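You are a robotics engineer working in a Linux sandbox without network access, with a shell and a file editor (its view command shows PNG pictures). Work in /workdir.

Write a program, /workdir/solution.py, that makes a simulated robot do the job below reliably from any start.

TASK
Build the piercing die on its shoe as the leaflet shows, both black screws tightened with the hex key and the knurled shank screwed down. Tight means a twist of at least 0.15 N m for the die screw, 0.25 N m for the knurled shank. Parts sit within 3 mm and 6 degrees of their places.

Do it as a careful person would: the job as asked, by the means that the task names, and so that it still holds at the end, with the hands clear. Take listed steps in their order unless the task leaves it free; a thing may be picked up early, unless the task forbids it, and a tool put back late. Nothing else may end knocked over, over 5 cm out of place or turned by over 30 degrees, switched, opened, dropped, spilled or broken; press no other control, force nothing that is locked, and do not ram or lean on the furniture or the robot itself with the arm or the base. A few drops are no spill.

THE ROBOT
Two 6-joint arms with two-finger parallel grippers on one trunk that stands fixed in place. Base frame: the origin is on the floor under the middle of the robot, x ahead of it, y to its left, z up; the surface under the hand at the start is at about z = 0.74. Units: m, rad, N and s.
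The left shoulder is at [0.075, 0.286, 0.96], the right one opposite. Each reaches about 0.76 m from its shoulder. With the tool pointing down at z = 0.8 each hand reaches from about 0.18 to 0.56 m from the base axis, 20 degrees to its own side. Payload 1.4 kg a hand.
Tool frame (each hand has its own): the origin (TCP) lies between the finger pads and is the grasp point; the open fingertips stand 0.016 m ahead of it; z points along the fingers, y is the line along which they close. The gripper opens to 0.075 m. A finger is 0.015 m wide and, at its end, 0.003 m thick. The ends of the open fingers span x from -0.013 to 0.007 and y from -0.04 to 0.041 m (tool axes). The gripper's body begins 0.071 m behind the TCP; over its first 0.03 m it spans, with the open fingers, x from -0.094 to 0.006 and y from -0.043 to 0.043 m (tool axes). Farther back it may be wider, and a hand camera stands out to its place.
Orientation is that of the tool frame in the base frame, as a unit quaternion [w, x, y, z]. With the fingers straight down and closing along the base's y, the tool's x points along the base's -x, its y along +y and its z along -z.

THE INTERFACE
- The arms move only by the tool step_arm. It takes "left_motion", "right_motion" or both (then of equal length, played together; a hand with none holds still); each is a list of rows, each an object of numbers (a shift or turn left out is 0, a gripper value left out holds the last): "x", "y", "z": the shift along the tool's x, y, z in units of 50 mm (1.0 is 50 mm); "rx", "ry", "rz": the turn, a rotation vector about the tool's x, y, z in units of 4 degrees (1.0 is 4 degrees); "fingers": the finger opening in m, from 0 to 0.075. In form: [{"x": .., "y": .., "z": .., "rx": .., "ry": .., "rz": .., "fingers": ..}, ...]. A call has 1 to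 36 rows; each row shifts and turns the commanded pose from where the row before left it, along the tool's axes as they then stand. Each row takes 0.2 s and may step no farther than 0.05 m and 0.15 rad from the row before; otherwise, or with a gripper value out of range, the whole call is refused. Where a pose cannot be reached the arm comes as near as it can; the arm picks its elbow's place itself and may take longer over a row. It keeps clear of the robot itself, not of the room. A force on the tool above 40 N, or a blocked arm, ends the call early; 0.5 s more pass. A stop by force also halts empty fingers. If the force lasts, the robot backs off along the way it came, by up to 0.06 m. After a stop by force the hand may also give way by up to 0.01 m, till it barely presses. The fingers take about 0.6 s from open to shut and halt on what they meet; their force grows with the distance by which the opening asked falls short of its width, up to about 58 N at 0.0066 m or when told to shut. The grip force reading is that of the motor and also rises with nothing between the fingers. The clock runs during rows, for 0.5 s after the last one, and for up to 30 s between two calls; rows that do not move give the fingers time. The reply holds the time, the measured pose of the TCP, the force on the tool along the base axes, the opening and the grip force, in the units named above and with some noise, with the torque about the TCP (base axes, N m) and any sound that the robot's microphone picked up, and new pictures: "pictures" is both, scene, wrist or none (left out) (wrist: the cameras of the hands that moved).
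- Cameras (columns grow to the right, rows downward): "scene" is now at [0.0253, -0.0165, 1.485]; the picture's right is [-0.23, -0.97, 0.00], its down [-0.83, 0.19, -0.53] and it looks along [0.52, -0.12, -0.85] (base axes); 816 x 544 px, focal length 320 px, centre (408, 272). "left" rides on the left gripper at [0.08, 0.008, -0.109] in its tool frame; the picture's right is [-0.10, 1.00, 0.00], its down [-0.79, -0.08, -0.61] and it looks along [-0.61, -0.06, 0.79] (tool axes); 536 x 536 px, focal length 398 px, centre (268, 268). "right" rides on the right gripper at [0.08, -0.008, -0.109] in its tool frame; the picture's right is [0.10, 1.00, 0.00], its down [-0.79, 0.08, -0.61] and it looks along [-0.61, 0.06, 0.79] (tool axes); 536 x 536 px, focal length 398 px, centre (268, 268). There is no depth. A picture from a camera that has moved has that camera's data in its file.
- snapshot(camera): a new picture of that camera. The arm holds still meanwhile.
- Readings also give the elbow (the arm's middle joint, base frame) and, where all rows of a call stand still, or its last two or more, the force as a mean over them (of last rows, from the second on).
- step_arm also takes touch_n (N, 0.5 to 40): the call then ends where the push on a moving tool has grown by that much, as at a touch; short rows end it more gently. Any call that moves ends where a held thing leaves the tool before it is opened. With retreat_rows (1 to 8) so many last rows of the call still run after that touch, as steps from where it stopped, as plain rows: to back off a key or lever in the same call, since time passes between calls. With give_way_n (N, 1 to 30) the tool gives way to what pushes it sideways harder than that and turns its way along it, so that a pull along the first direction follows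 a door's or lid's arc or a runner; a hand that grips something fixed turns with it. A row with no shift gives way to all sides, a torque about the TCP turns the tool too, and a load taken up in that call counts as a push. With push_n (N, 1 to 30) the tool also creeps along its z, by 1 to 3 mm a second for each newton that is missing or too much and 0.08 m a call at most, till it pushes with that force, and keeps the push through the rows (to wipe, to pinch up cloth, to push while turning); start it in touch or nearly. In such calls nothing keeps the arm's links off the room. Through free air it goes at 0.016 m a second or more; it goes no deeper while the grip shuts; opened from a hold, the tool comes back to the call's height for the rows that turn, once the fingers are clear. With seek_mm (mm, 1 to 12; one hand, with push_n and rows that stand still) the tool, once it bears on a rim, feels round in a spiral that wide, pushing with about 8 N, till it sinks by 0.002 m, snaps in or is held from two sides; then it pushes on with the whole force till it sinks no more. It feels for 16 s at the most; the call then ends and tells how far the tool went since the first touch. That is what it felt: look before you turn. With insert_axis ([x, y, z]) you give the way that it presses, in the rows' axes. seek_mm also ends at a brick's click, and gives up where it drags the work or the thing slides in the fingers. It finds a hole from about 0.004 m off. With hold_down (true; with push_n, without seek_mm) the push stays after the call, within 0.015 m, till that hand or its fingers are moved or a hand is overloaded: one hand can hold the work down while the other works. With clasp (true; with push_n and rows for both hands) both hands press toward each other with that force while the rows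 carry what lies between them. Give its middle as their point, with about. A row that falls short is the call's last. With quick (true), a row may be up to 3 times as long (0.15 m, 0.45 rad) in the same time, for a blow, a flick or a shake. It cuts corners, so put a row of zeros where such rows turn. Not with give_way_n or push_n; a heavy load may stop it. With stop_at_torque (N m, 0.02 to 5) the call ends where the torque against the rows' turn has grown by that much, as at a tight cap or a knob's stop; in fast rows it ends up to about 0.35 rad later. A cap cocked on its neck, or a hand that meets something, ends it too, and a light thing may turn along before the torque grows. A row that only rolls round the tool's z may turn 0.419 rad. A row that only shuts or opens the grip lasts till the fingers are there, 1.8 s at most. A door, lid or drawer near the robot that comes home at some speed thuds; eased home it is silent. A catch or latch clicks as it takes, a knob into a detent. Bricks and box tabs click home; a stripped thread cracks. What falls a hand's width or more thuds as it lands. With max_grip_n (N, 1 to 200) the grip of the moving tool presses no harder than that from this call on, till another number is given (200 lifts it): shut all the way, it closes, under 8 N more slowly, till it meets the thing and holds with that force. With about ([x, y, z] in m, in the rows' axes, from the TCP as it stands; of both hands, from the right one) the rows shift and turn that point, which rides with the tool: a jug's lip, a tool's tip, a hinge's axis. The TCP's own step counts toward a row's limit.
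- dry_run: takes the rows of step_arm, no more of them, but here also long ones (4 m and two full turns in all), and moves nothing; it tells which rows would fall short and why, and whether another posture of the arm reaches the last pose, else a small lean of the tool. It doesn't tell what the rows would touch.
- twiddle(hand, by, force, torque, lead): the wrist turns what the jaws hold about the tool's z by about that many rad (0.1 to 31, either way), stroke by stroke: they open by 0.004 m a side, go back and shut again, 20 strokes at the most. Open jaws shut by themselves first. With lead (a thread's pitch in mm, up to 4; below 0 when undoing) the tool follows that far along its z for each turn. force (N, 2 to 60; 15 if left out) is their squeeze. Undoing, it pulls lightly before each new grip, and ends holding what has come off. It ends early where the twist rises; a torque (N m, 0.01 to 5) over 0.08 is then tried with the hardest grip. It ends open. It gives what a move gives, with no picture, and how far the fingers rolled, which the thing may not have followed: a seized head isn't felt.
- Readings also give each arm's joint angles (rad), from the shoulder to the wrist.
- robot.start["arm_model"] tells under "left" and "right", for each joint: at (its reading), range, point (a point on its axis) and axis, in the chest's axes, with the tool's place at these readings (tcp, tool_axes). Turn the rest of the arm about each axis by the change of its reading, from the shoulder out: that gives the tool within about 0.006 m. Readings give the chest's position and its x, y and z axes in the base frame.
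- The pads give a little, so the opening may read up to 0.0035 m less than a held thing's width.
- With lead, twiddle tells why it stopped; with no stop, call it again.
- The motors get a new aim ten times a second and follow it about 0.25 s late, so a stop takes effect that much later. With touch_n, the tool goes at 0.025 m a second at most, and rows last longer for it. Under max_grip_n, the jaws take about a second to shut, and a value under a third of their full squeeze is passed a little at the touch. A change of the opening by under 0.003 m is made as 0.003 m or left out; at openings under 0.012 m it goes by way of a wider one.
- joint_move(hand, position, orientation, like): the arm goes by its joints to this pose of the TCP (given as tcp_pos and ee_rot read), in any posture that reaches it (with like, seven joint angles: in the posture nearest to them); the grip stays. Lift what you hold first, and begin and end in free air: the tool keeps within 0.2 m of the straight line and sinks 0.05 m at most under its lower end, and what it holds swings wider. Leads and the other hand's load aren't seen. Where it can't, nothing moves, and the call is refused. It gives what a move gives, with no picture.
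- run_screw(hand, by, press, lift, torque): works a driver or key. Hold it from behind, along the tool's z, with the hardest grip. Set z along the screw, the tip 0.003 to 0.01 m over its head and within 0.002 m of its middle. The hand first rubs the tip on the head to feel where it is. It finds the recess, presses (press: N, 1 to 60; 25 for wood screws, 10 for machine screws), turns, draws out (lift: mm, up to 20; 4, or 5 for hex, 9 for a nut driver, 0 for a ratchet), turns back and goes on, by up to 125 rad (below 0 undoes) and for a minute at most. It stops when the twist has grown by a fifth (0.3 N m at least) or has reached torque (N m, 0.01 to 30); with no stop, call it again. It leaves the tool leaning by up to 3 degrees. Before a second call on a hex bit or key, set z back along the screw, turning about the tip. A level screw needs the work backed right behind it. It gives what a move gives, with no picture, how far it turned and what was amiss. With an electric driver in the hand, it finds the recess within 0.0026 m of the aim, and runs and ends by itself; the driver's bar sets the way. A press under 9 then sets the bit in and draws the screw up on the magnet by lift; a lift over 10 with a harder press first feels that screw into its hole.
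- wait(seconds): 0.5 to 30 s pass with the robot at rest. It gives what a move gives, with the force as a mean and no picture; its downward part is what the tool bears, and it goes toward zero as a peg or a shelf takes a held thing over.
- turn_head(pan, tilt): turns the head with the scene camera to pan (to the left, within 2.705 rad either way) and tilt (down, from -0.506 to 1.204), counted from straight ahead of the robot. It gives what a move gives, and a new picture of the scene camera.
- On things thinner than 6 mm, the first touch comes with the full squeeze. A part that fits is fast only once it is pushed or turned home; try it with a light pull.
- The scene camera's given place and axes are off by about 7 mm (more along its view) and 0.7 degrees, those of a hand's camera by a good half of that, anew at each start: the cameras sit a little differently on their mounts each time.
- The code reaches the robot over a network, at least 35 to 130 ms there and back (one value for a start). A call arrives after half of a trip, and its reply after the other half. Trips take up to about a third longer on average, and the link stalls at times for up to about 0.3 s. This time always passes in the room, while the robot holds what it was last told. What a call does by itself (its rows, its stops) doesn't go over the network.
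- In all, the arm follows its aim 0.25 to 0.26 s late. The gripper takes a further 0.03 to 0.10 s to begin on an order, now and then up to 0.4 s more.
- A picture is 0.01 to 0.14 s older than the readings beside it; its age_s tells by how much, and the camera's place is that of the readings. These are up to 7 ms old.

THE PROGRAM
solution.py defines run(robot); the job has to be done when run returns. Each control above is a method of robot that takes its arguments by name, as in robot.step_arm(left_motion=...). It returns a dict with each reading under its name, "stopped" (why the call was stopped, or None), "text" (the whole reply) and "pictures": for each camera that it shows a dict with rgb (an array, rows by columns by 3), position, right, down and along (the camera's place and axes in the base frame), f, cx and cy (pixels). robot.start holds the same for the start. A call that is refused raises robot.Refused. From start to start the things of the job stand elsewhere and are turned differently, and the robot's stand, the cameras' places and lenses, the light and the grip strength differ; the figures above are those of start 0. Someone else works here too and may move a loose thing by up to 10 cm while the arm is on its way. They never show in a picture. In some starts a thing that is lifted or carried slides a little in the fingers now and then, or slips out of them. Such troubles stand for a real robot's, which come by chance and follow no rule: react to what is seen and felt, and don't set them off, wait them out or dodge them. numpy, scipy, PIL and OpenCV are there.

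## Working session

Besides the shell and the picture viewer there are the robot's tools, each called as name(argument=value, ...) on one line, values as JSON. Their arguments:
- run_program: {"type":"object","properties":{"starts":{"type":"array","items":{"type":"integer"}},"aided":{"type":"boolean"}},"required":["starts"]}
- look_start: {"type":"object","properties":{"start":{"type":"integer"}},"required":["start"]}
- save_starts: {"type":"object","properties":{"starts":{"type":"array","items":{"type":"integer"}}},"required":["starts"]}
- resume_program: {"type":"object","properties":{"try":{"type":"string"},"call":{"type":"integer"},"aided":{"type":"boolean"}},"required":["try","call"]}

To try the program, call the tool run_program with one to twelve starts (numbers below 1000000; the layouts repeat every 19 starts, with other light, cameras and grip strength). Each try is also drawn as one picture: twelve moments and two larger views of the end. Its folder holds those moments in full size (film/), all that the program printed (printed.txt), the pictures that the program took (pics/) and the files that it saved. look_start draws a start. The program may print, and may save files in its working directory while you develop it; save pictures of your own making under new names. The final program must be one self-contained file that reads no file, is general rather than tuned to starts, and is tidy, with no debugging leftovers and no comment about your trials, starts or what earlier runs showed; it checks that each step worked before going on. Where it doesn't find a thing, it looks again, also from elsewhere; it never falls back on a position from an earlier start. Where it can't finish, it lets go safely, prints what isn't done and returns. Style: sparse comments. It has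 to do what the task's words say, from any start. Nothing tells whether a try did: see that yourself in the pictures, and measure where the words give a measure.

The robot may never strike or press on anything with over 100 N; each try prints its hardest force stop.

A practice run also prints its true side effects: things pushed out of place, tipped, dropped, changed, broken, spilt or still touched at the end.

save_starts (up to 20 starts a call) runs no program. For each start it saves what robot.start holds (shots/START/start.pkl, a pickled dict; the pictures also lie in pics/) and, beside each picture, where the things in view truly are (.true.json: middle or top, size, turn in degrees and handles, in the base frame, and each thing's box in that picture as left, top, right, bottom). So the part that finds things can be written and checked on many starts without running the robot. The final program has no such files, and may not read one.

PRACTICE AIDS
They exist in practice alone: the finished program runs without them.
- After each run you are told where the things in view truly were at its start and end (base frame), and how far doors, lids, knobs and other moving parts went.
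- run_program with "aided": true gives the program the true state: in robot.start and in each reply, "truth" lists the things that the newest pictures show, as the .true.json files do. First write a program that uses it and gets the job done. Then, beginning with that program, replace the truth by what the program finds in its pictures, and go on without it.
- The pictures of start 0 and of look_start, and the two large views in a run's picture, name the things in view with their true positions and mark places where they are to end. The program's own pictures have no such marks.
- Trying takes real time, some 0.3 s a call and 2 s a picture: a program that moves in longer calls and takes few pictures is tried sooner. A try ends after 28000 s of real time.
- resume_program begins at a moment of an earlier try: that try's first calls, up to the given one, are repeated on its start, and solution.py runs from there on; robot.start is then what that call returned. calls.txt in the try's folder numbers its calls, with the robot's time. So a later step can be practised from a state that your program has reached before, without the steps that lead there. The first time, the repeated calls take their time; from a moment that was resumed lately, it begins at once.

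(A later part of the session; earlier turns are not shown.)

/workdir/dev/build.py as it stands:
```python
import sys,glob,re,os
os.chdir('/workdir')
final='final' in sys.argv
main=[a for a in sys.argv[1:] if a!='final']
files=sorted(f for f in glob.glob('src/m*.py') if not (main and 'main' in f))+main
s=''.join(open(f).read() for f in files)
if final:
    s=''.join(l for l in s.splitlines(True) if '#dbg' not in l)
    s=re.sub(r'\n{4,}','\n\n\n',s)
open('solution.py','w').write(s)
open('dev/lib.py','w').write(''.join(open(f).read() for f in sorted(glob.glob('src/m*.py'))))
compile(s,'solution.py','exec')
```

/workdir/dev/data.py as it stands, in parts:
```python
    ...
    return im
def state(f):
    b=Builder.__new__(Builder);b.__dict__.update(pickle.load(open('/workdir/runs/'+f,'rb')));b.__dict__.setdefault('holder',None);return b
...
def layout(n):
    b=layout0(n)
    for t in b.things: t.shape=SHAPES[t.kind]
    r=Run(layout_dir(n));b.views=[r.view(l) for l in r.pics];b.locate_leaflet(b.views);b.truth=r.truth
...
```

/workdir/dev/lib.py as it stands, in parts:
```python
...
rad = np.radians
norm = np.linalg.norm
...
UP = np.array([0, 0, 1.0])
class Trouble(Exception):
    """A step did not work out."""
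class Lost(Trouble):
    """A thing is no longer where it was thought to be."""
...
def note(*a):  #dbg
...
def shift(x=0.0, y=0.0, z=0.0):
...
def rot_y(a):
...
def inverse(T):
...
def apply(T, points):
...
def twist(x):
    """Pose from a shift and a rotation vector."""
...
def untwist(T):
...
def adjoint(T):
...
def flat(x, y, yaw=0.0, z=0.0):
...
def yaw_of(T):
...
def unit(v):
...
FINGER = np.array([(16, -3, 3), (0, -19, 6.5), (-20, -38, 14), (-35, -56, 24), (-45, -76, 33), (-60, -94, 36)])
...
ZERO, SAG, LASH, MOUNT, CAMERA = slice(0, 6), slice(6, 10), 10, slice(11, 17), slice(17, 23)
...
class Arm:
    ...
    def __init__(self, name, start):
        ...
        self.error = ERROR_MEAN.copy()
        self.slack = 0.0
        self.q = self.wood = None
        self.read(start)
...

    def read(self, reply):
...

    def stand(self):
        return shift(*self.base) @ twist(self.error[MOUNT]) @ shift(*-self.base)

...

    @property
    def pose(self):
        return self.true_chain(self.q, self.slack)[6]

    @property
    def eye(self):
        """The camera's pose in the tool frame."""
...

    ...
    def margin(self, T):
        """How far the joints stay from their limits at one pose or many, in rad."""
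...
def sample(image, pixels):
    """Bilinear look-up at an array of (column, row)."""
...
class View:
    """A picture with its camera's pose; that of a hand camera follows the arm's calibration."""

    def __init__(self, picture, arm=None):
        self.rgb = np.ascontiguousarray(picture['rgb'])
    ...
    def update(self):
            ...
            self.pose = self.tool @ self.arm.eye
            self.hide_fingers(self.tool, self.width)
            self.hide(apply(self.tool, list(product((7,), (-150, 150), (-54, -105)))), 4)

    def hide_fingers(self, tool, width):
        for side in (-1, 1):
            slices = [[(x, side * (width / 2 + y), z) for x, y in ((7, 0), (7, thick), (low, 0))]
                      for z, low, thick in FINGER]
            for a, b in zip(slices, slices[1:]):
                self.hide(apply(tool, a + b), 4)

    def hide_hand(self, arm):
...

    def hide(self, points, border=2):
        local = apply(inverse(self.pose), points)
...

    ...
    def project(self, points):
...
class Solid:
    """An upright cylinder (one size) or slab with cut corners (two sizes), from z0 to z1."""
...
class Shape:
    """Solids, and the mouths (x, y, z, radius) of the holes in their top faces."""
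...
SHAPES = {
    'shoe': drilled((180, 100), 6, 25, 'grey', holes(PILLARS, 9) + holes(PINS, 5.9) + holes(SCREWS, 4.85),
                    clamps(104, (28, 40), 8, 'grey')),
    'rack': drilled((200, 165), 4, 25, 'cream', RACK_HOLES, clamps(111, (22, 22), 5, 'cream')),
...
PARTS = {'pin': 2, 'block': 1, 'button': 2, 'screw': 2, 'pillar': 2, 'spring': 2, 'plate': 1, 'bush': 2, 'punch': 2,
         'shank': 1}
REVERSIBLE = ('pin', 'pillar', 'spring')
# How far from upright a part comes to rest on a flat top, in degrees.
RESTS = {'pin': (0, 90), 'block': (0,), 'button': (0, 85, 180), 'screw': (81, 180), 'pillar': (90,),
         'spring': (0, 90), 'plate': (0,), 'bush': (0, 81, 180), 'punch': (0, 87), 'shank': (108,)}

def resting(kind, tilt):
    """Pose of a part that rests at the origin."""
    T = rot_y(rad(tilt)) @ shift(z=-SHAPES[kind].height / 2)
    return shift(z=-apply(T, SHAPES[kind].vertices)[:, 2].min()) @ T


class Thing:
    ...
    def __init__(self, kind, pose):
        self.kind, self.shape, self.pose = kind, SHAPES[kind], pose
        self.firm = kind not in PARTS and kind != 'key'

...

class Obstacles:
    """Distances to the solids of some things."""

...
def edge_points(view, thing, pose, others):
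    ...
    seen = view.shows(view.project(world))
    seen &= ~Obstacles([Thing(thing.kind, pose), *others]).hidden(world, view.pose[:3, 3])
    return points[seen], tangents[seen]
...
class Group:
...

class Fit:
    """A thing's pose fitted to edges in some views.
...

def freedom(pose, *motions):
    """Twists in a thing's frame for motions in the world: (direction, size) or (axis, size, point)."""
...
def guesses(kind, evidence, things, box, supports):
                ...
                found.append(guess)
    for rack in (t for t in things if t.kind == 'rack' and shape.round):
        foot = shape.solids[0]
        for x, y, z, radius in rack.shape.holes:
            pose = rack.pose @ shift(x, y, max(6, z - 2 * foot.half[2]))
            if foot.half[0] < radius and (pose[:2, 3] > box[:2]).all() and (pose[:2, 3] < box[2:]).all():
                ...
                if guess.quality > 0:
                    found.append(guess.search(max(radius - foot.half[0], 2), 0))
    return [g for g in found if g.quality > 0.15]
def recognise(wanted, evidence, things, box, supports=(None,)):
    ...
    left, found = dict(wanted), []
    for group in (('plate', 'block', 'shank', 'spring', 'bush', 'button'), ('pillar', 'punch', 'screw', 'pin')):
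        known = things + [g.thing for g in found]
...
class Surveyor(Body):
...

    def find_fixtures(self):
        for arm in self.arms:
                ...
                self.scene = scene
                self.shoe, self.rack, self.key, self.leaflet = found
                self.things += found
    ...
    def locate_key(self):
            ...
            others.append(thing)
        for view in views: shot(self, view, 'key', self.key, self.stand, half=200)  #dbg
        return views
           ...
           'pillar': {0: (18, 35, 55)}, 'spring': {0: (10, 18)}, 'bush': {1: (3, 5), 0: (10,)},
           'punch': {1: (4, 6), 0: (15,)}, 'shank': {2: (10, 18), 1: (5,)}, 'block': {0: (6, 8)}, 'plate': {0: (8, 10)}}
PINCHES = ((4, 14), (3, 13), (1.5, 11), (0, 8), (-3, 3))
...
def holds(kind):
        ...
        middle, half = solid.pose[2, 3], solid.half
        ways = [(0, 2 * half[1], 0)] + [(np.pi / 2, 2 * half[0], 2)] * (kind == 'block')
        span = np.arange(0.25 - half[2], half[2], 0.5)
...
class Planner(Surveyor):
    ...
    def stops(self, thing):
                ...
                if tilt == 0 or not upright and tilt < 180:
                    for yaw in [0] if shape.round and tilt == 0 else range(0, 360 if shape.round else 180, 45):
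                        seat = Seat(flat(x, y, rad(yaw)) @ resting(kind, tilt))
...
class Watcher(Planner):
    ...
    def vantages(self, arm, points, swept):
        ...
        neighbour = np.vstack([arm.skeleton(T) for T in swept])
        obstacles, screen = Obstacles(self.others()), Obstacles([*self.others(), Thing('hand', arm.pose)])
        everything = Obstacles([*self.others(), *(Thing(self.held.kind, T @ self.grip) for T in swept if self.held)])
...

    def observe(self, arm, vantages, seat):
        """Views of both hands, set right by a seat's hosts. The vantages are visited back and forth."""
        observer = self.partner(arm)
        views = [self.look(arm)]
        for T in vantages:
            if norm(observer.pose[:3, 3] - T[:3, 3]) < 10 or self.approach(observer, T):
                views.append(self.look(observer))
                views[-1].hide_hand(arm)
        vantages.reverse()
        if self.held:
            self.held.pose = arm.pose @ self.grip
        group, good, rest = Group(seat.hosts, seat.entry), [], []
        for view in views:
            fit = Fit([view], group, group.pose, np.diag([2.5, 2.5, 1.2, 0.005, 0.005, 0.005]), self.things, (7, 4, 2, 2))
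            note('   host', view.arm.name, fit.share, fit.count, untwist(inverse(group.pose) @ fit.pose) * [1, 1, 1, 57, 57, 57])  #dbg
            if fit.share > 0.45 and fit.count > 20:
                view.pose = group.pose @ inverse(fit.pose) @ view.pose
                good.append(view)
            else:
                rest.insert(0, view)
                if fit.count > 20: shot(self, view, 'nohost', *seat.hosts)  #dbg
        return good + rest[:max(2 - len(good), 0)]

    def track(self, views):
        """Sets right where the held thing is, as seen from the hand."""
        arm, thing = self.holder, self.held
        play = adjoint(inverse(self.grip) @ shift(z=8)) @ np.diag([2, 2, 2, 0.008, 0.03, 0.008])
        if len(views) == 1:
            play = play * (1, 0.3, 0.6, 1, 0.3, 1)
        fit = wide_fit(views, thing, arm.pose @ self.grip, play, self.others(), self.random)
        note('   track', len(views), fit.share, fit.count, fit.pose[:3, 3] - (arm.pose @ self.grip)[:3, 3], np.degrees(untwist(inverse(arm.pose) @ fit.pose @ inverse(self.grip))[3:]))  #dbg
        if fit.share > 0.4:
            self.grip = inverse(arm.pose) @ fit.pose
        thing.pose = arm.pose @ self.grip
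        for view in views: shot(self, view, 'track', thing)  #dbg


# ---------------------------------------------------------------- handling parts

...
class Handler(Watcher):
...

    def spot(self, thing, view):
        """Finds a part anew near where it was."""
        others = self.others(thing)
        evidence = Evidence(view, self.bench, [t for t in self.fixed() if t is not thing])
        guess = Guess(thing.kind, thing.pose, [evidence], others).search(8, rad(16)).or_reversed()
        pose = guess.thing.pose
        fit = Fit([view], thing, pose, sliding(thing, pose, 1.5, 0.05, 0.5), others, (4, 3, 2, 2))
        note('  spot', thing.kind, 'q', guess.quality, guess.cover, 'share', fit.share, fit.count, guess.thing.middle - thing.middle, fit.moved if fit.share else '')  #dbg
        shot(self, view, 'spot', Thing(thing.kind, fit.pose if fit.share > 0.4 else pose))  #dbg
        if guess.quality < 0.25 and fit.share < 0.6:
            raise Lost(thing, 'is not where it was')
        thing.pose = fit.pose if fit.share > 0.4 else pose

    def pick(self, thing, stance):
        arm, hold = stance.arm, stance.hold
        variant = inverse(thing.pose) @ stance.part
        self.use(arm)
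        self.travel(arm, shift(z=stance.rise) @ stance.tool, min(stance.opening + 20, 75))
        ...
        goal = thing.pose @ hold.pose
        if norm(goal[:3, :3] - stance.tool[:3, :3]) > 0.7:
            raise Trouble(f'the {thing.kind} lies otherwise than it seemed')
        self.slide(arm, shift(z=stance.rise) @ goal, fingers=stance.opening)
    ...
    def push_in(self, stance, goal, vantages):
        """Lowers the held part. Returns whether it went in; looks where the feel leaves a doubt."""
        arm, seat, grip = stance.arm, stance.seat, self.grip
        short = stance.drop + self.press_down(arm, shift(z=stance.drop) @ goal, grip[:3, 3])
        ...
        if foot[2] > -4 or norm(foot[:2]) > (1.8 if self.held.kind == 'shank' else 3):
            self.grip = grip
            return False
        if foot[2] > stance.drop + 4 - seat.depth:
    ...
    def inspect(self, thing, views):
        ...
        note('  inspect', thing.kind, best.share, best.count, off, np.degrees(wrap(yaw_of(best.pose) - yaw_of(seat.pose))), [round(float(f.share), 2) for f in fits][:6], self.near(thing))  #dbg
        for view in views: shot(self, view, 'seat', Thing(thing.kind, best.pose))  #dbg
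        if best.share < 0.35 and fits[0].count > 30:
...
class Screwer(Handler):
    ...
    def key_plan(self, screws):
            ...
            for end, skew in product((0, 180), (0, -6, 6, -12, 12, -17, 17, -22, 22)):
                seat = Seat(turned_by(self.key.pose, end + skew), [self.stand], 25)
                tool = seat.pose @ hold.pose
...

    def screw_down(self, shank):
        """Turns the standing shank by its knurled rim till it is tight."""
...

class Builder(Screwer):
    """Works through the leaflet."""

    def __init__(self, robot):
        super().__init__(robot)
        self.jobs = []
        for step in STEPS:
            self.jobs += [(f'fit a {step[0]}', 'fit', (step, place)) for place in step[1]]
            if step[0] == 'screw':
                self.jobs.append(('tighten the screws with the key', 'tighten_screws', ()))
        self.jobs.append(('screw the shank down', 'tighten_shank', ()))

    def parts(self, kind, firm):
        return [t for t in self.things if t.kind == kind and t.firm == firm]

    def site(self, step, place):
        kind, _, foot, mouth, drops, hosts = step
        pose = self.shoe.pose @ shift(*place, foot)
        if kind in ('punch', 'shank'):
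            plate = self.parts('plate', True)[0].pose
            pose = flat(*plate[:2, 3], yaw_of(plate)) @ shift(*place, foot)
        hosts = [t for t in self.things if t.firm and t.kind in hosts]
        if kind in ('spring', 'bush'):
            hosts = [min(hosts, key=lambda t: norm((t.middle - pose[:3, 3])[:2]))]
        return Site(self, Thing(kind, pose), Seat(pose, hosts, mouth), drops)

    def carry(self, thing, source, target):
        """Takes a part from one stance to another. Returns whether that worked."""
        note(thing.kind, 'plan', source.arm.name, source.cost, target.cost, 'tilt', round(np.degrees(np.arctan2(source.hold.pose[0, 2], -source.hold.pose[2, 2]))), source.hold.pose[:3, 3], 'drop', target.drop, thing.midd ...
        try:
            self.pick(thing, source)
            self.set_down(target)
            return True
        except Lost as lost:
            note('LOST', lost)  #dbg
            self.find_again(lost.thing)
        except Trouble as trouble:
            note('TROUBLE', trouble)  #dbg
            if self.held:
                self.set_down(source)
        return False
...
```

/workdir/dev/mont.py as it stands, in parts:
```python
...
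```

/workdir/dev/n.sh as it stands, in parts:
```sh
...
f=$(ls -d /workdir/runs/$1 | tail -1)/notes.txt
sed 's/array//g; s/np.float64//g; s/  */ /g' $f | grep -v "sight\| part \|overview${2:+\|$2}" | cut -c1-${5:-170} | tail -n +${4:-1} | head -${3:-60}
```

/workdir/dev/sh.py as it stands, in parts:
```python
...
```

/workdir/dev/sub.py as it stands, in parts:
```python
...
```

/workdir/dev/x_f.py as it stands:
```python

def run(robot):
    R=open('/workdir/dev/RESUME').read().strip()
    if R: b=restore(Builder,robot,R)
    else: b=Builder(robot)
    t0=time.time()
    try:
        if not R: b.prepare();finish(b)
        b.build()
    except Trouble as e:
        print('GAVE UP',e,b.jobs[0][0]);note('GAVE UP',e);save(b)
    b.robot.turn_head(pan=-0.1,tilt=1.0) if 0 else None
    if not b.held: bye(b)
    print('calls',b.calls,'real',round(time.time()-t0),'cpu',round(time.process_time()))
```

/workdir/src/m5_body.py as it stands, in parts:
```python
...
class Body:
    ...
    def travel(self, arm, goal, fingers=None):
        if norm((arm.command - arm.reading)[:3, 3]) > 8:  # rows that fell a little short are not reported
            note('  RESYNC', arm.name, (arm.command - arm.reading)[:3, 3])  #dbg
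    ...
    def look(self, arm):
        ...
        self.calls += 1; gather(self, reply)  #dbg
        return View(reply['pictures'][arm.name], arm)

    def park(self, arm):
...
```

View /workdir/v/a.png

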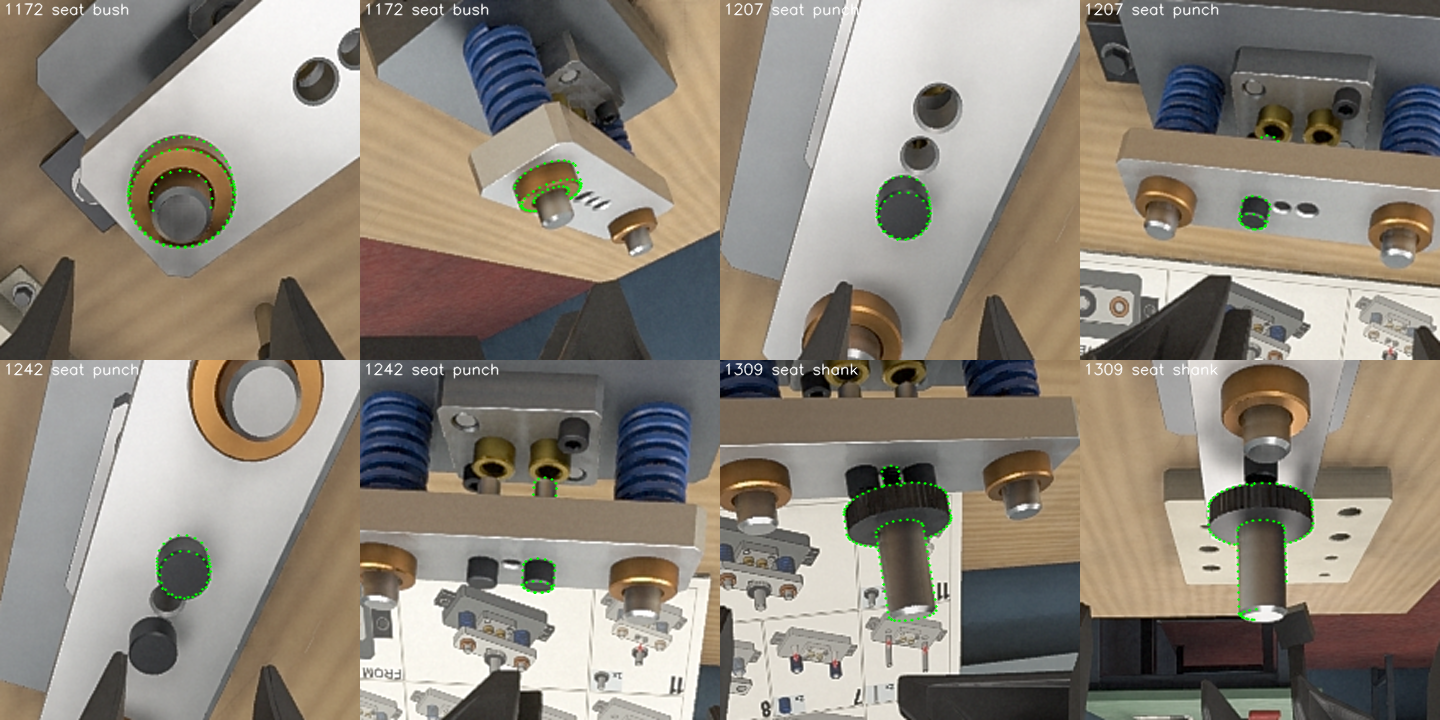

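```bash
cd /workdir && awk '/fit a shank/{f=1} f' runs/046_start1/notes.txt | sed 's/array//g; s/np.float64//g; s/  */ /g' | grep "host\|wide\|track" | cut -c1-150; cd dev; python sh.py '046*' 'track' 1243 1310
```

```text
 host left 0.56 34 [ 1.48 1.39 0.14 -0.19 -0.05 -0. ]
 host right 0.69 214 [-0.79 -1.62 -1.15 -0.11 -0.12 0.01]
 host right 0.69 170 [-1.26 0.33 -0.62 0.13 -0.01 0.32]
 wide [(0.57, 281), (0.56, 284), (0.58, 281), (0.52, 283)]
 track 3 0.57 281 [-1.65 -0.92 -1. ] [ 0.09 0.16 -0.03]
 host left 0.0 9 [0. 0. 0. 0. 0. 0.]
 host right 0.74 107 [-0.89 0.78 -1.66 0.04 -0.05 0.19]
 host right 0.69 209 [-1.9 -0.03 -1.08 -0.26 -0.1 0.17]
 wide [(0.82, 123), (0.82, 123), (0.85, 123), (0.83, 123)]
 track 2 0.82 123 [ 3.63 0.29 -1.33] [-0.04 0.06 0.21]
 host left 0.17 48 [-2.03 -0.73 0.34 0.04 -0. 0.1 ]
 host right 0.68 215 [-1.89 0.56 -1.01 -0.14 -0.12 0.12]
 host right 0.73 162 [-1.08 0.39 -0.98 0.3 -0.06 0.19]
 wide [(0.58, 129), (0.61, 127), (0.61, 127), (0.61, 128)]
 track 2 0.58 129 [ 3.33 0.36 -3.54] [-0.04 -0.48 0.23]
 host left 0.0 10 [0. 0. 0. 0. 0. 0.]
 host right 0.73 115 [-0.26 0.3 -1.25 0.13 0.01 0.2 ]
 host right 0.73 174 [-0.2 -0.86 -0.77 0.1 0.05 0.05]
 wide [(0.9, 125), (0.9, 125), (0.9, 125), (0.9, 125)]
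 track 2 0.9 125 [-0.17 -0.7 1.9 ] [-0.04 -0.65 0.21]
 host left 0.0 0 [0. 0. 0. 0. 0. 0.]
 host right 0.68 188 [-0.68 -0.6 -1.31 -0.19 -0.12 0.15]
 host right 0.76 123 [-0.52 0.88 -1.76 -0.08 -0.06 0.33]
9
```

View /workdir/v/a.png

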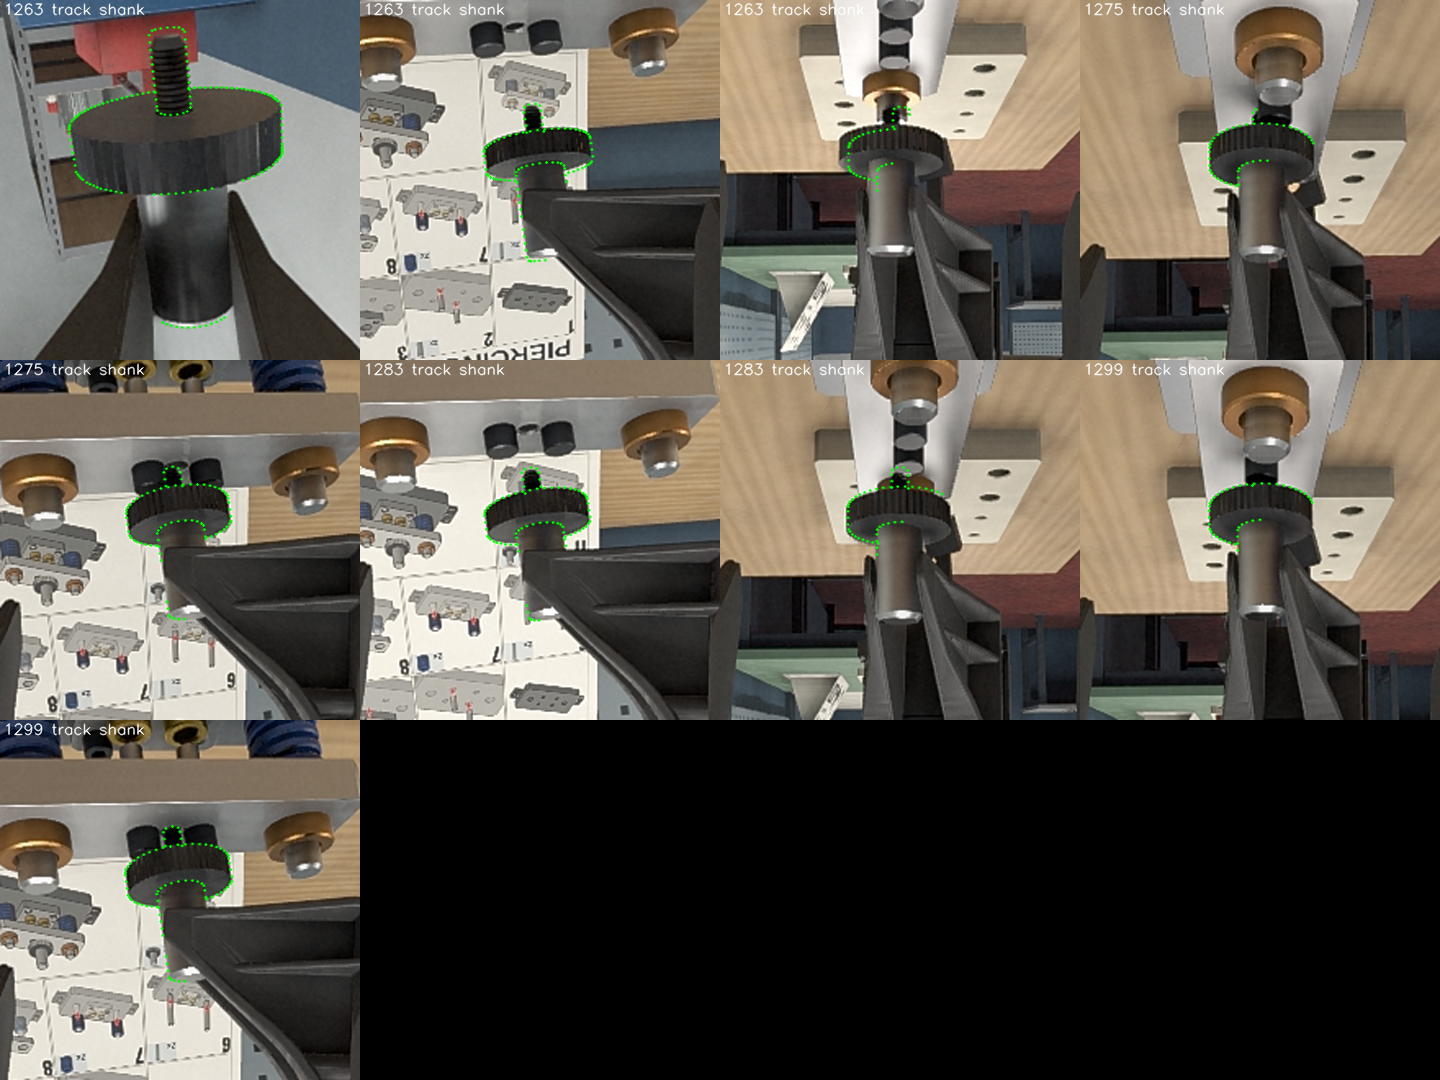

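```bash
cd /workdir && export OMP_NUM_THREADS=1 OPENBLAS_NUM_THREADS=1 && cp -r src /tmp/src_046 && PYTHONPATH=dev python - <<'E'
from sub import *
between('m4_','class Fit:','def freedom(pose','''def motions(views, thing, pose, freedom):
    """How a thing moves in each view, and last in the world: by its freedom, and by each camera's play."""
    count = freedom.shape[1]
    ways = np.zeros((len(views) + 1, 6, count + 3 * len(views)))
    ways[..., :count] = freedom
    for i, view in enumerate(views):
        columns, play = slice(count + 3 * i, count + 3 * i + 3), pose[:3, :3].T @ view.play
        ways[i, :3, columns] -= play
        if view.carries is thing:
            ways[:, :3, columns] += play
    return ways


class Fit:
    """A thing's pose fitted to edges in some views.

    The pose moves along the columns of freedom (twists in the thing's frame, each as long as its
    expected error). Gives the share of edge points that were matched, and the information gained.
    """

    def __init__(self, views, thing, pose, freedom, others=(), reaches=(6, 4, 2, 2), start=0.0):
        ways = motions(views, thing, pose, freedom)
        moved = np.zeros(ways.shape[2]) + start
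        self.poses, self.share = [pose @ twist(x) for x in ways @ moved], 0.0
        images = [view.image for view in views]
        for reach in reaches:
            terms = [self.match(*seen, thing, others, reach) for seen in zip(views, images, self.poses)]
            J, offsets, strength = (np.concatenate(column) for column in zip(*terms))
            self.count = len(offsets)
            if self.count < 12:
                self.share = 0.0
                break
            A, step = np.vstack([term[0] @ way for term, way in zip(terms, ways)]), np.zeros_like(moved)
            for scale in (reach / 1.5, reach / 3, reach / 5, reach / 5):
                weights = np.clip(strength / 6 - 0.4, 0, 1) / (scale ** 2 + (offsets - A @ step) ** 2) / 4
                covariance = np.linalg.inv(A.T * weights @ A + np.eye(len(step)))
                step = covariance @ (A.T * weights @ offsets - moved)
            moved += step
            self.poses = [T @ twist(x) for T, x in zip(self.poses, ways @ step)]
            self.share = np.mean((abs(offsets - A @ step) < 0.8) & (strength > 4))
            self.information, self.covariance = J.T * weights @ J, ways[-1] @ covariance @ ways[-1].T
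        self.pose = self.poses[-1]
        self.moved = moved[:freedom.shape[1]]  #dbg

    @staticmethod
    def match(view, image, pose, thing, others, reach):
        if isinstance(thing, Group):
            points, tangents = thing.edges(view, pose, others)
        else:
            points, tangents = edge_points(view, thing, pose, others)
        T = inverse(view.pose) @ pose
        local = apply(T, points)
        pixels = view.pixels(local)
        normals = unit(view.pixels(apply(T, points + 0.1 * tangents)) - pixels)[:, ::-1] * (-1, 1)
        offsets, strength = find_edges(image, pixels, normals, reach)
        depth = np.maximum(local[:, 2:], 1)
        pull = np.c_[normals, -(normals * local[:, :2] / depth).sum(1)] * view.f / depth @ T[:3, :3]
        return np.c_[pull, np.cross(points, pull)], offsets, strength


def wide_fit(views, thing, pose, freedom, others, random):
    """The better of the fits from a pose and from the most promising one farther off."""
    ways, outlines = motions(views, thing, pose, freedom), []
    for view in views:
        points, tangents = (a[::2] for a in edge_points(view, thing, pose, others))
        along = unit(view.project(apply(pose, points + 0.1 * tangents)) - view.project(apply(pose, points)))
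        outlines.append((points, 1.5 * along[:, ::-1] * (-1, 1), cv2.GaussianBlur(view.image, (0, 0), 1)))
    best = np.zeros(ways.shape[2])
    for block in (slice(freedom.shape[1]), slice(freedom.shape[1], None)) * 2:
        draws = np.tile(best, (1200, 1))
        draws[1:, block] = random.normal(size=draws[1:, block].shape) * random.uniform(0.3, 3, (1199, 1))
        score = -1.5 * (draws ** 2).sum(1)
        for view, way, (points, across, image) in zip(views, ways, outlines):
            moves = (draws @ way.T)[:, None]
            pixels = view.project(apply(pose, points + moves[..., :3] + np.cross(moves[..., 3:], points)))
            score += np.minimum(norm(sample(image, pixels + across) - sample(image, pixels - across), axis=2), 30).sum(1)
        best = draws[score.argmax()]
    near, far = (Fit(views, thing, pose, freedom, others, (6, 3, 2, 2), start) for start in (0, best))
    note('    wide', near.share, near.count, far.share, far.count)  #dbg
    return far if far.share * far.count ** 0.5 > 1.03 * near.share * near.count ** 0.5 else near


''')
sub('m4_',"seen &= ~Obstacles([Thing(thing.kind, pose), *others])","seen &= ~Obstacles([Thing(thing.kind, pose), *others, *view.screens])")
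between('m2_','    def hide_fingers(','    def hide(','')
sub('m2_','''            self.hide_fingers(self.tool, self.width)
''','''            for side in (-1, 1):
                slices = [[(x, side * (self.width / 2 + y), z) for x, y in ((7, 0), (7, thick), (low, 0))]
                          for z, low, thick in FINGER]
                for a, b in zip(slices, slices[1:]):
                    self.hide(apply(self.tool, a + b), 4)
''')
sub('m2_','''follows the arm's calibration."""
''','''follows the arm's calibration."""
    play, carries, screens = np.zeros((3, 3)), None, ()
''')
sub('m3_','''class Obstacles:''','''def whole_hand(arm):
    """A hand with its fingers, as a thing that may be in the way of a view."""
    hand, fingers = Thing('hand', arm.pose), []
    for z, side in product(range(16, -56, -6), (-1, 1)):
        low, thick = (np.interp(5 - z, -FINGER[:, 0], FINGER[:, i]) for i in (1, 2))
        fingers.append(Solid(z - 8, z + 2, (11 - low, thick + 3), 'black',
                             at=shift((7 + low) / 2, side * (arm.width + thick + 1) / 2)))
    hand.shape = Shape(hand.shape.solids + fingers)
    return hand


class Obstacles:''')
sub('m1_','''        self.slack = 0.0
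''','''        self.slack, self.astray = 0.0, np.zeros(3)
''')
sub('m1_','return shift(*self.base) @ twist(self.error[MOUNT])','return shift(*self.base + self.astray) @ twist(self.error[MOUNT])')
sub('m5_','''        if norm((arm.command - arm.reading)[:3, 3]) > 8:''','''        arm.astray = np.zeros(3)
        if norm((arm.command - arm.reading)[:3, 3]) > 6: note('  LAG', arm.name, (arm.command - arm.reading)[:3, 3])  #dbg
        if norm((arm.command - arm.reading)[:3, 3]) > 16:''')
sub('m5_','''        return View(reply['pictures'][arm.name], arm)
''','''        view = View(reply['pictures'][arm.name], arm)
        view.carries = self.held if arm is self.holder else None
        return view
''')
sub('m8_',"Thing('hand', arm.pose)])","whole_hand(arm)])")
between('m8_','    def observe(self','# ---------------------------------------------------------------- handling parts','''    def observe(self, arm, vantages, seat):
        """Views of both hands, set right by a seat's hosts. The vantages are visited back and forth."""
        observer, hand = self.partner(arm), whole_hand(arm)
        views = [self.look(arm)]
        for T in vantages:
            if norm(observer.pose[:3, 3] - T[:3, 3]) < 10 or self.approach(observer, T):
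                views.append(self.look(observer))
                views[-1].screens = [hand]
        vantages.reverse()
        if self.held:
            self.held.pose = arm.pose @ self.grip
        group = Group(seat.hosts, seat.entry)
        for view in views:
            fit = Fit([view], group, group.pose, loose(2, 0.005), self.things, (7, 4, 2, 2))
            view.play = 2 * np.eye(3)
            if fit.share > 0.45 and fit.count > 20:
                view.pose = group.pose @ inverse(fit.pose) @ view.pose
                view.play = np.linalg.cholesky(fit.covariance[:3, :3] + 0.1 * np.eye(3))
            elif fit.count > 20: shot(self, view, 'nohost', *seat.hosts)  #dbg
            note('   host', view.arm.name, fit.share, fit.count, untwist(inverse(group.pose) @ fit.pose) * [1, 1, 1, 57, 57, 57], norm(view.play, axis=1))  #dbg
        return views

    def track(self, views):
        """Sets right how the held thing sits in the fingers, and where the hand is. The first view is its own."""
        arm, thing = self.holder, self.held
        tool = views[0].pose @ inverse(arm.eye)
        slip = adjoint(inverse(self.grip) @ shift(z=8)) @ np.diag([1.5, 0.5, 1.5, 0.006, 0.025, 0.006])
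        fit = wide_fit(views, thing, tool @ self.grip, slip, self.others(), self.random)
        before = arm.pose @ self.grip  #dbg
        if fit.share > 0.4:
            self.grip = inverse(tool) @ fit.poses[0]
            arm.astray = arm.astray + fit.pose[:3, 3] - (arm.pose @ self.grip)[:3, 3]
        thing.pose = arm.pose @ self.grip
        note('   track', len(views), fit.share, fit.count, fit.pose[:3, 3] - before[:3, 3], 'slip', fit.moved * [1.5, .5, 1.5, .34, 1.43, .34], 'arm', arm.astray, np.sqrt(fit.covariance.diagonal()[:3]) if fit.share else '')  #dbg
        for view, T in zip(views, fit.poses): shot(self, view, 'track', Thing(thing.kind, T))  #dbg


''')
sub('m8_',"arm, seat, grip = stance.arm, stance.seat, self.grip","arm, seat, grip, astray = stance.arm, stance.seat, self.grip, stance.arm.astray")
sub('m8_',"            self.grip = grip\n","            self.grip, arm.astray = grip, astray\n")
sub('m8_',"        for view in views: shot(self, view, 'seat', Thing(thing.kind, best.pose))","        for view, T in zip(views, best.poses): shot(self, view, 'seat', Thing(thing.kind, T))")
E
sed -i 's/^    for t in b.things: t.shape=SHAPES\[t.kind\]$/    for t in b.things: t.shape=SHAPES[t.kind]\n    for a in b.arms: a.__dict__.setdefault("astray",np.zeros(3))/' dev/x_common.py
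sed -i "s/^def state(f):/Arm.astray=np.zeros(3)\ndef state(f):/" dev/data.py
grep -n "astray" dev/x_common.py dev/data.py; sed -i "s/'view=v,tag=tag/&/" dev/x_common.py; echo 046_start1/state1242.pkl > dev/RESUME; python dev/build.py dev/x_common.py dev/x_f.py; cd dev; python - <<'E'
from data import *
import time
b=state('046_start1/state1242.pkl');t=time.time();h=whole_hand(b.arms[0]);print(time.time()-t,len(h.shape.solids))
E
```

```text
dev/x_common.py:38:    for a in b.arms: a.__dict__.setdefault("astray",np.zeros(3))
dev/data.py:38:Arm.astray=np.zeros(3)
0.013814210891723633 27
```

```bash
cd /workdir && export OMP_NUM_THREADS=1 OPENBLAS_NUM_THREADS=1 && PYTHONPATH=dev python - <<'E'
from sub import *
sub('m3_',"""         'shank': 1}
REV""","""         'shank': 1, 'key': 1}
REV""")
sub('m3_',"'shank': (108,)}","'shank': (108,), 'key': (90,)}")
sub('m3_',"    T = rot_y(rad(tilt)) @ shift(z=-SHAPES","    T = (rot_x if kind == 'key' else rot_y)(rad(tilt)) @ shift(z=-SHAPES")
sub('m3_',"self.firm = kind not in PARTS and kind != 'key'","self.firm = kind not in PARTS")
sub('m4d',"""    for rack in (t for t in things if t.kind == 'rack' and shape.round):
        foot = shape.solids[0]
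""","""    foot = shape.solids[0]
    for rack in (t for t in things if t.kind == ('stand' if kind == 'key' else 'rack') and foot.round):
""")
sub('m4d',"guess.search(max(radius - foot.half[0], 2), 0))","guess.search(max(radius - foot.half[0], 2), np.pi / 2))")
sub('m4d',"(('plate', 'block', 'shank',","(('key', 'plate', 'block', 'shank',")
sub('m6_',"self.shoe, self.rack, self.key, self.leaflet = found","self.shoe, self.rack, _, self.leaflet = found")
sub('m6_','''    def find_fixtures(self):''','''    @property
    def key(self):
        return next((t for t in self.things if t.kind == 'key'), None)

    def find_fixtures(self):''')
sub('m7_',"'plate': {0: (8, 10)}}","'plate': {0: (8, 10)},\n           'key': {0: (25, 40)}}")
sub('m7_',"""        ways = [(0, 2 * half[1], 0)] + [(np.pi / 2, 2 * half[0], 2)] * (kind == 'block')""","""        ways = [(0, 2 * half[1], 0)] * (kind != 'key') + [(np.pi / 2, 2 * half[0], 2)] * (kind in ('block', 'key'))""")
sub('m7_',"for yaw in [0] if shape.round and tilt == 0 else range(0, 360 if shape.round else 180, 45):","for yaw in range(0, 360 if tilt else 45 if shape.round else 180, 45):")
between('m8_','    def spot(self','    def pick(self','''    def spot(self, thing, view):
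        """Finds a part anew near where it was."""
        others = self.others(thing)
        evidence = [Evidence(view, self.bench, [t for t in self.fixed() if t is not thing])]
        guess = Guess(thing.kind, thing.pose, evidence, others).search(8, rad(16)).or_reversed()
        if guess.quality < 0.8:
            rival = Guess(thing.kind, thing.pose, evidence, others).search(24, rad(40))
            guess = rival if rival.quality > max(guess.quality + 0.3, 0.7) else guess
        pose = guess.thing.pose
        fit = Fit([view], thing, pose, sliding(thing, pose, 1.5, 0.05, 0.5), others, (4, 3, 2, 2))
        note('  spot', thing.kind, 'q', guess.quality, guess.cover, 'share', fit.share, fit.count, guess.thing.middle - thing.middle, fit.moved if fit.share else '')  #dbg
        shot(self, view, 'spot', Thing(thing.kind, fit.pose if fit.share > 0.4 else pose))  #dbg
        if guess.quality < 0.25 and fit.share < 0.6:
            raise Lost(thing, 'is not where it was')
        thing.pose = fit.pose if fit.share > 0.4 else pose

''')
sub('m8_',"""        if norm(goal[:3, :3] - stance.tool[:3, :3]) > 0.7:
""","""        if norm(goal[:3, :3] - stance.tool[:3, :3]) > 0.7 or norm((goal - stance.tool)[:3, 3]) > 13:
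""")
between('m8b_','    def screw_down(self',None,'''    def screw_down(self, shank, seat):
        """Turns the standing shank by its knurled rim till it is tight in its seat."""
        strokes = [Stroke(self, shank, shift(z=3) @ seat.pose, arm, hold, 58, range(168, 40, -18))
                   for arm, hold in product(self.arms, holds('shank'))
                   if hold.width == 44 and hold.pinch[2] in (8, 11) and hold.pose[2, 2] < -0.3]
        stroke = min(strokes, key=lambda s: s.cost + s.hold.cost + 3 * s.hold.pose[2, 2])
        if not stroke.length:
            raise Trouble('the shank is out of reach')
        arm, axis, tool = stroke.arm, seat.entry, shift(z=-3) @ stroke.start @ stroke.hold.pose
        note('stroke', arm.name, stroke.length, stroke.cost, stroke.hold.pinch, 'tilt', np.degrees(np.arccos(-stroke.hold.pose[2, 2])))  #dbg
        self.use(arm)
        self.travel(arm, shift(z=55) @ tool, 58)
        height, tight = shank.pose[2, 3] - seat.pose[2, 3], False
        for count in range(2400 // stroke.length):
            goal = shift(z=max(height - count * PITCH * stroke.length / 360, 0.5)) @ tool
            self.slide(arm, goal)
            self.stay(arm, 1, fingers=0)
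            note('  grip', arm.width, apply(arm.pose @ inverse(goal), axis) - axis, self.near(shank))  #dbg
            gripped = arm.width > 40
            tight = gripped and self.wind(arm, shift(z=-2) @ goal, axis, stroke.length, 0.55)
            self.stay(arm, 1, fingers=58)
            if tight or not gripped:
                break
            self.swing_back(arm, goal, axis)
        self.slide(arm, shift(z=55) @ arm.pose)
        shank.pose, shank.seat = seat.pose, seat
        self.inspect(shank, self.observe(arm, self.vantages(arm, seat.entry + np.outer((6, 14), UP), [arm.pose]), seat))
        if not tight:
            raise Trouble('the shank does not get tight')
''')
between('m9_build','class Builder(Screwer):',None,'''class Builder(Screwer):
    """Works through the leaflet."""

    def __init__(self, robot):
        super().__init__(robot)
        self.jobs = [('find the parts', 'prepare', ())]
        for step in STEPS:
            self.jobs += [(f'fit a {step[0]}', 'fit', (step, place)) for place in step[1]]
            if step[0] == 'screw':
                self.jobs += [('tighten the screws', 'tighten_screws', ()), ('put the key back', 'stow_key', ())]
        self.jobs.append(('screw the shank down', 'tighten_shank', ()))
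        self.tight, self.origin = [], None

    def parts(self, kind, firm):
        return [t for t in self.things if t.kind == kind and t.firm == firm]

    def seat(self, step, place):
        kind, _, foot, mouth, _, hosts = step
        pose = self.shoe.pose @ shift(*place, foot)
        if kind in ('punch', 'shank'):
            plate = self.parts('plate', True)[0].pose
            pose = flat(*plate[:2, 3], yaw_of(plate)) @ shift(*place, foot)
        hosts = [t for t in self.things if t.firm and t.kind in hosts]
        if kind in ('spring', 'bush'):
            hosts = [min(hosts, key=lambda t: norm((t.middle - pose[:3, 3])[:2]))]
        return Seat(pose, hosts, mouth)

    def attempt(self, action, *arguments):
        """Tries an action; after a mishap the hands are emptied and what was lost is looked for."""
        try:
            try:
                action(*arguments)
                return True
            except Lost:
                raise
            except Trouble as trouble:
                note('TROUBLE', trouble)  #dbg
                if self.held:
                    self.set_down(self.origin)
        except Lost as lost:
            note('LOST', lost)  #dbg
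            self.find_again(lost.thing)
        return False

    def carry(self, thing, source, target):
        note(thing.kind, 'plan', source.arm.name, source.cost, target.cost, 'tilt', round(np.degrees(np.arctan2(source.hold.pose[0, 2], -source.hold.pose[2, 2]))), source.hold.pose[:3, 3], 'drop', target.drop, thing.middle, 'to', target.seat.pose[:3, 3])  #dbg
        self.origin = source
        self.pick(thing, source)
        self.set_down(target)

    def bring(self, kind, seat, drops):
        """Brings a loose part of a kind to a seat, and returns it."""
        for _ in range(8):
            if not self.parts(kind, False):
                self.search(self.shoe.middle, np.inf, 0)
            others = [t for t in self.things if t.firm or not (t.seat and t.seat.hosts == seat.hosts and t.kind == kind)]
            site = Site(self, Thing(kind, seat.pose), seat, drops, others)
            ways = [(*self.route(thing, site), thing) for thing in self.parts(kind, False)]
            _, source, target, thing = min(ways, key=lambda way: (way[3] in others, way[0]), default=(0, None, None, None))
            if not source:
                raise Trouble(f'no {kind} is within reach')
            if self.attempt(self.carry, thing, source, target) and target.seat is seat:
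                return thing
        raise Trouble(f'the {kind} could not be brought to its place')

    def fit(self, step, place):
        self.bring(step[0], self.seat(step, place), step[4]).firm = True

    def use_key(self):
        screws = [screw for screw in self.parts('screw', True) if screw not in self.tight]
        self.origin, strokes = self.key_plan(screws)
        self.pick(self.key, self.origin)
        for screw, stroke in zip(screws, strokes):
            save(self)  #dbg
            self.tighten(screw, stroke)
            self.tight.append(screw)
        save(self)  #dbg
        self.set_down(self.origin)

    def tighten_screws(self):
        for _ in range(4):
            self.stow_key()
            self.attempt(self.use_key)
            if len(self.tight) == 2:
                return
        raise Trouble('the screws do not get tight')

    def stow_key(self):
        if not self.key or norm(self.key.middle - self.home.middle) > 8:
            self.bring('key', Seat(self.home.pose, [self.stand], 25), (0,))

    def tighten_shank(self):
        step, place = STEPS[-1], (0, 0)
        for _ in range(3):
            if not self.parts('shank', True):
                self.fit(step, place)
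            seat = self.seat(step, place)
            seat.pose = shift(z=-5.2) @ seat.pose
            if self.attempt(self.screw_down, self.parts('shank', True)[0], seat):
                return
        raise Trouble('the shank does not get tight')

    def fetch_early(self):
        """Brings forward the parts that the die would cut off."""
        for kind, places, foot, mouth, drops, _ in STEPS[5:]:
            for thing in self.parts(kind, False):
                if thing in self.things and self.cut_off(thing):
                    fixed = [t for t in self.things if t.firm]
                    site = Site(self, thing, Seat(self.shoe.pose @ shift(*places[0], foot), (), mouth), drops, fixed)
                    _, source, target = self.route(thing, site, False)
                    if source:
                        self.attempt(self.carry, thing, source, target)

    def prepare(self):
        self.find_fixtures()
        gather(self, self.reply)  #dbg
        self.calibrate()
        self.map_bench()
        self.take_stock()
        self.home = Thing('key', self.key.pose)
        finish(self); save(self)  #dbg
        self.fetch_early()

    def build(self):
        while self.jobs:
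            if self.calls: save(self, self.jobs[0][0])  #dbg
            _, method, arguments = self.jobs[0]
            getattr(self, method)(*arguments)
            self.jobs.pop(0)

    def withdraw(self):
        """Lays down what a hand still holds, and takes both hands away."""
        if self.held:
            arm, thing = self.holder, self.held
            for x, y in self.free_places(thing, 6):
                pose = arm.pose @ self.grip
                pose[:3, 3] = x, y, 0
                tool = shift(z=-apply(pose, thing.shape.vertices)[:, 2].min()) @ pose @ inverse(self.grip)
                if arm.margin(tool) > 0 and arm.margin(shift(z=40) @ tool) > 0:
                    self.set_down(Stance(Seat(tool @ self.grip), arm, Hold(inverse(self.grip), 0, 0, 0), tool, 40, 0, 75, 0))
                    break
        for arm in sorted(self.arms, key=lambda arm: -arm.pose[2, 3]):
            self.park(arm)
''')
open('src/m9_main.py','w').write('''

def run(robot):
    builder = Builder(robot)
    for stage in (builder.build, builder.withdraw):
        try:
            stage()
        except (Trouble, robot.Refused) as trouble:
            print(f'Stopped: {trouble}.')
    print('Not done: ' + '; '.join(job[0] for job in builder.jobs) + '.' if builder.jobs else 'The die is built.')
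''')
open('dev/x_f.py','w').write('''
def run(robot):
    R=open('/workdir/dev/RESUME').read().strip()
    if R: b=restore(Builder,robot,R)
    else: b=Builder(robot)
    t0=time.time()
    try:
        b.build()
    except Trouble as e:
        print('GAVE UP',e,b.jobs[0][0]);note('GAVE UP',e);save(b)
    b.withdraw()
    b.robot.turn_head(pan=2.6,tilt=-0.4)
    print('calls',b.calls,'real',round(time.time()-t0),'cpu',round(time.process_time()))
''')
E
: > dev/RESUME; python dev/build.py dev/x_common.py dev/x_f.py; cd dev; python - <<'E'
from data import *
print(len(holds('key')),sorted({(round(np.degrees(np.arccos(-h.pose[2,2])))) for h in holds('key')}))
print(resting('key',90))
E
```

```text
264 [24, 32, 40, 48, 56, 64, 72, 80, 88, 96, 104, 112, 120, 128, 136, 144, 152, 160]
[[ 1.  0.  0.  0.]
 [ 0.  0. -1. 59.]
 [ 0.  1.  0.  9.]
 [ 0.  0.  0.  1.]]
```

```bash
cd /workdir && PYTHONPATH=dev python - <<'E'
from sub import *
sub('m9_build',"        self.home = Thing('key', self.key.pose)\n","")
sub('m6_',"        for view in views: shot(self, view, 'key'","        self.home = Thing('key', self.key.pose)\n        for view in views: shot(self, view, 'key'")
sub('m8b_',"turned_by(self.key.pose, end + skew)","turned_by(self.home.pose, end + skew)")
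E
python dev/build.py dev/x_common.py dev/x_f.py
```

```text
(no output)
```

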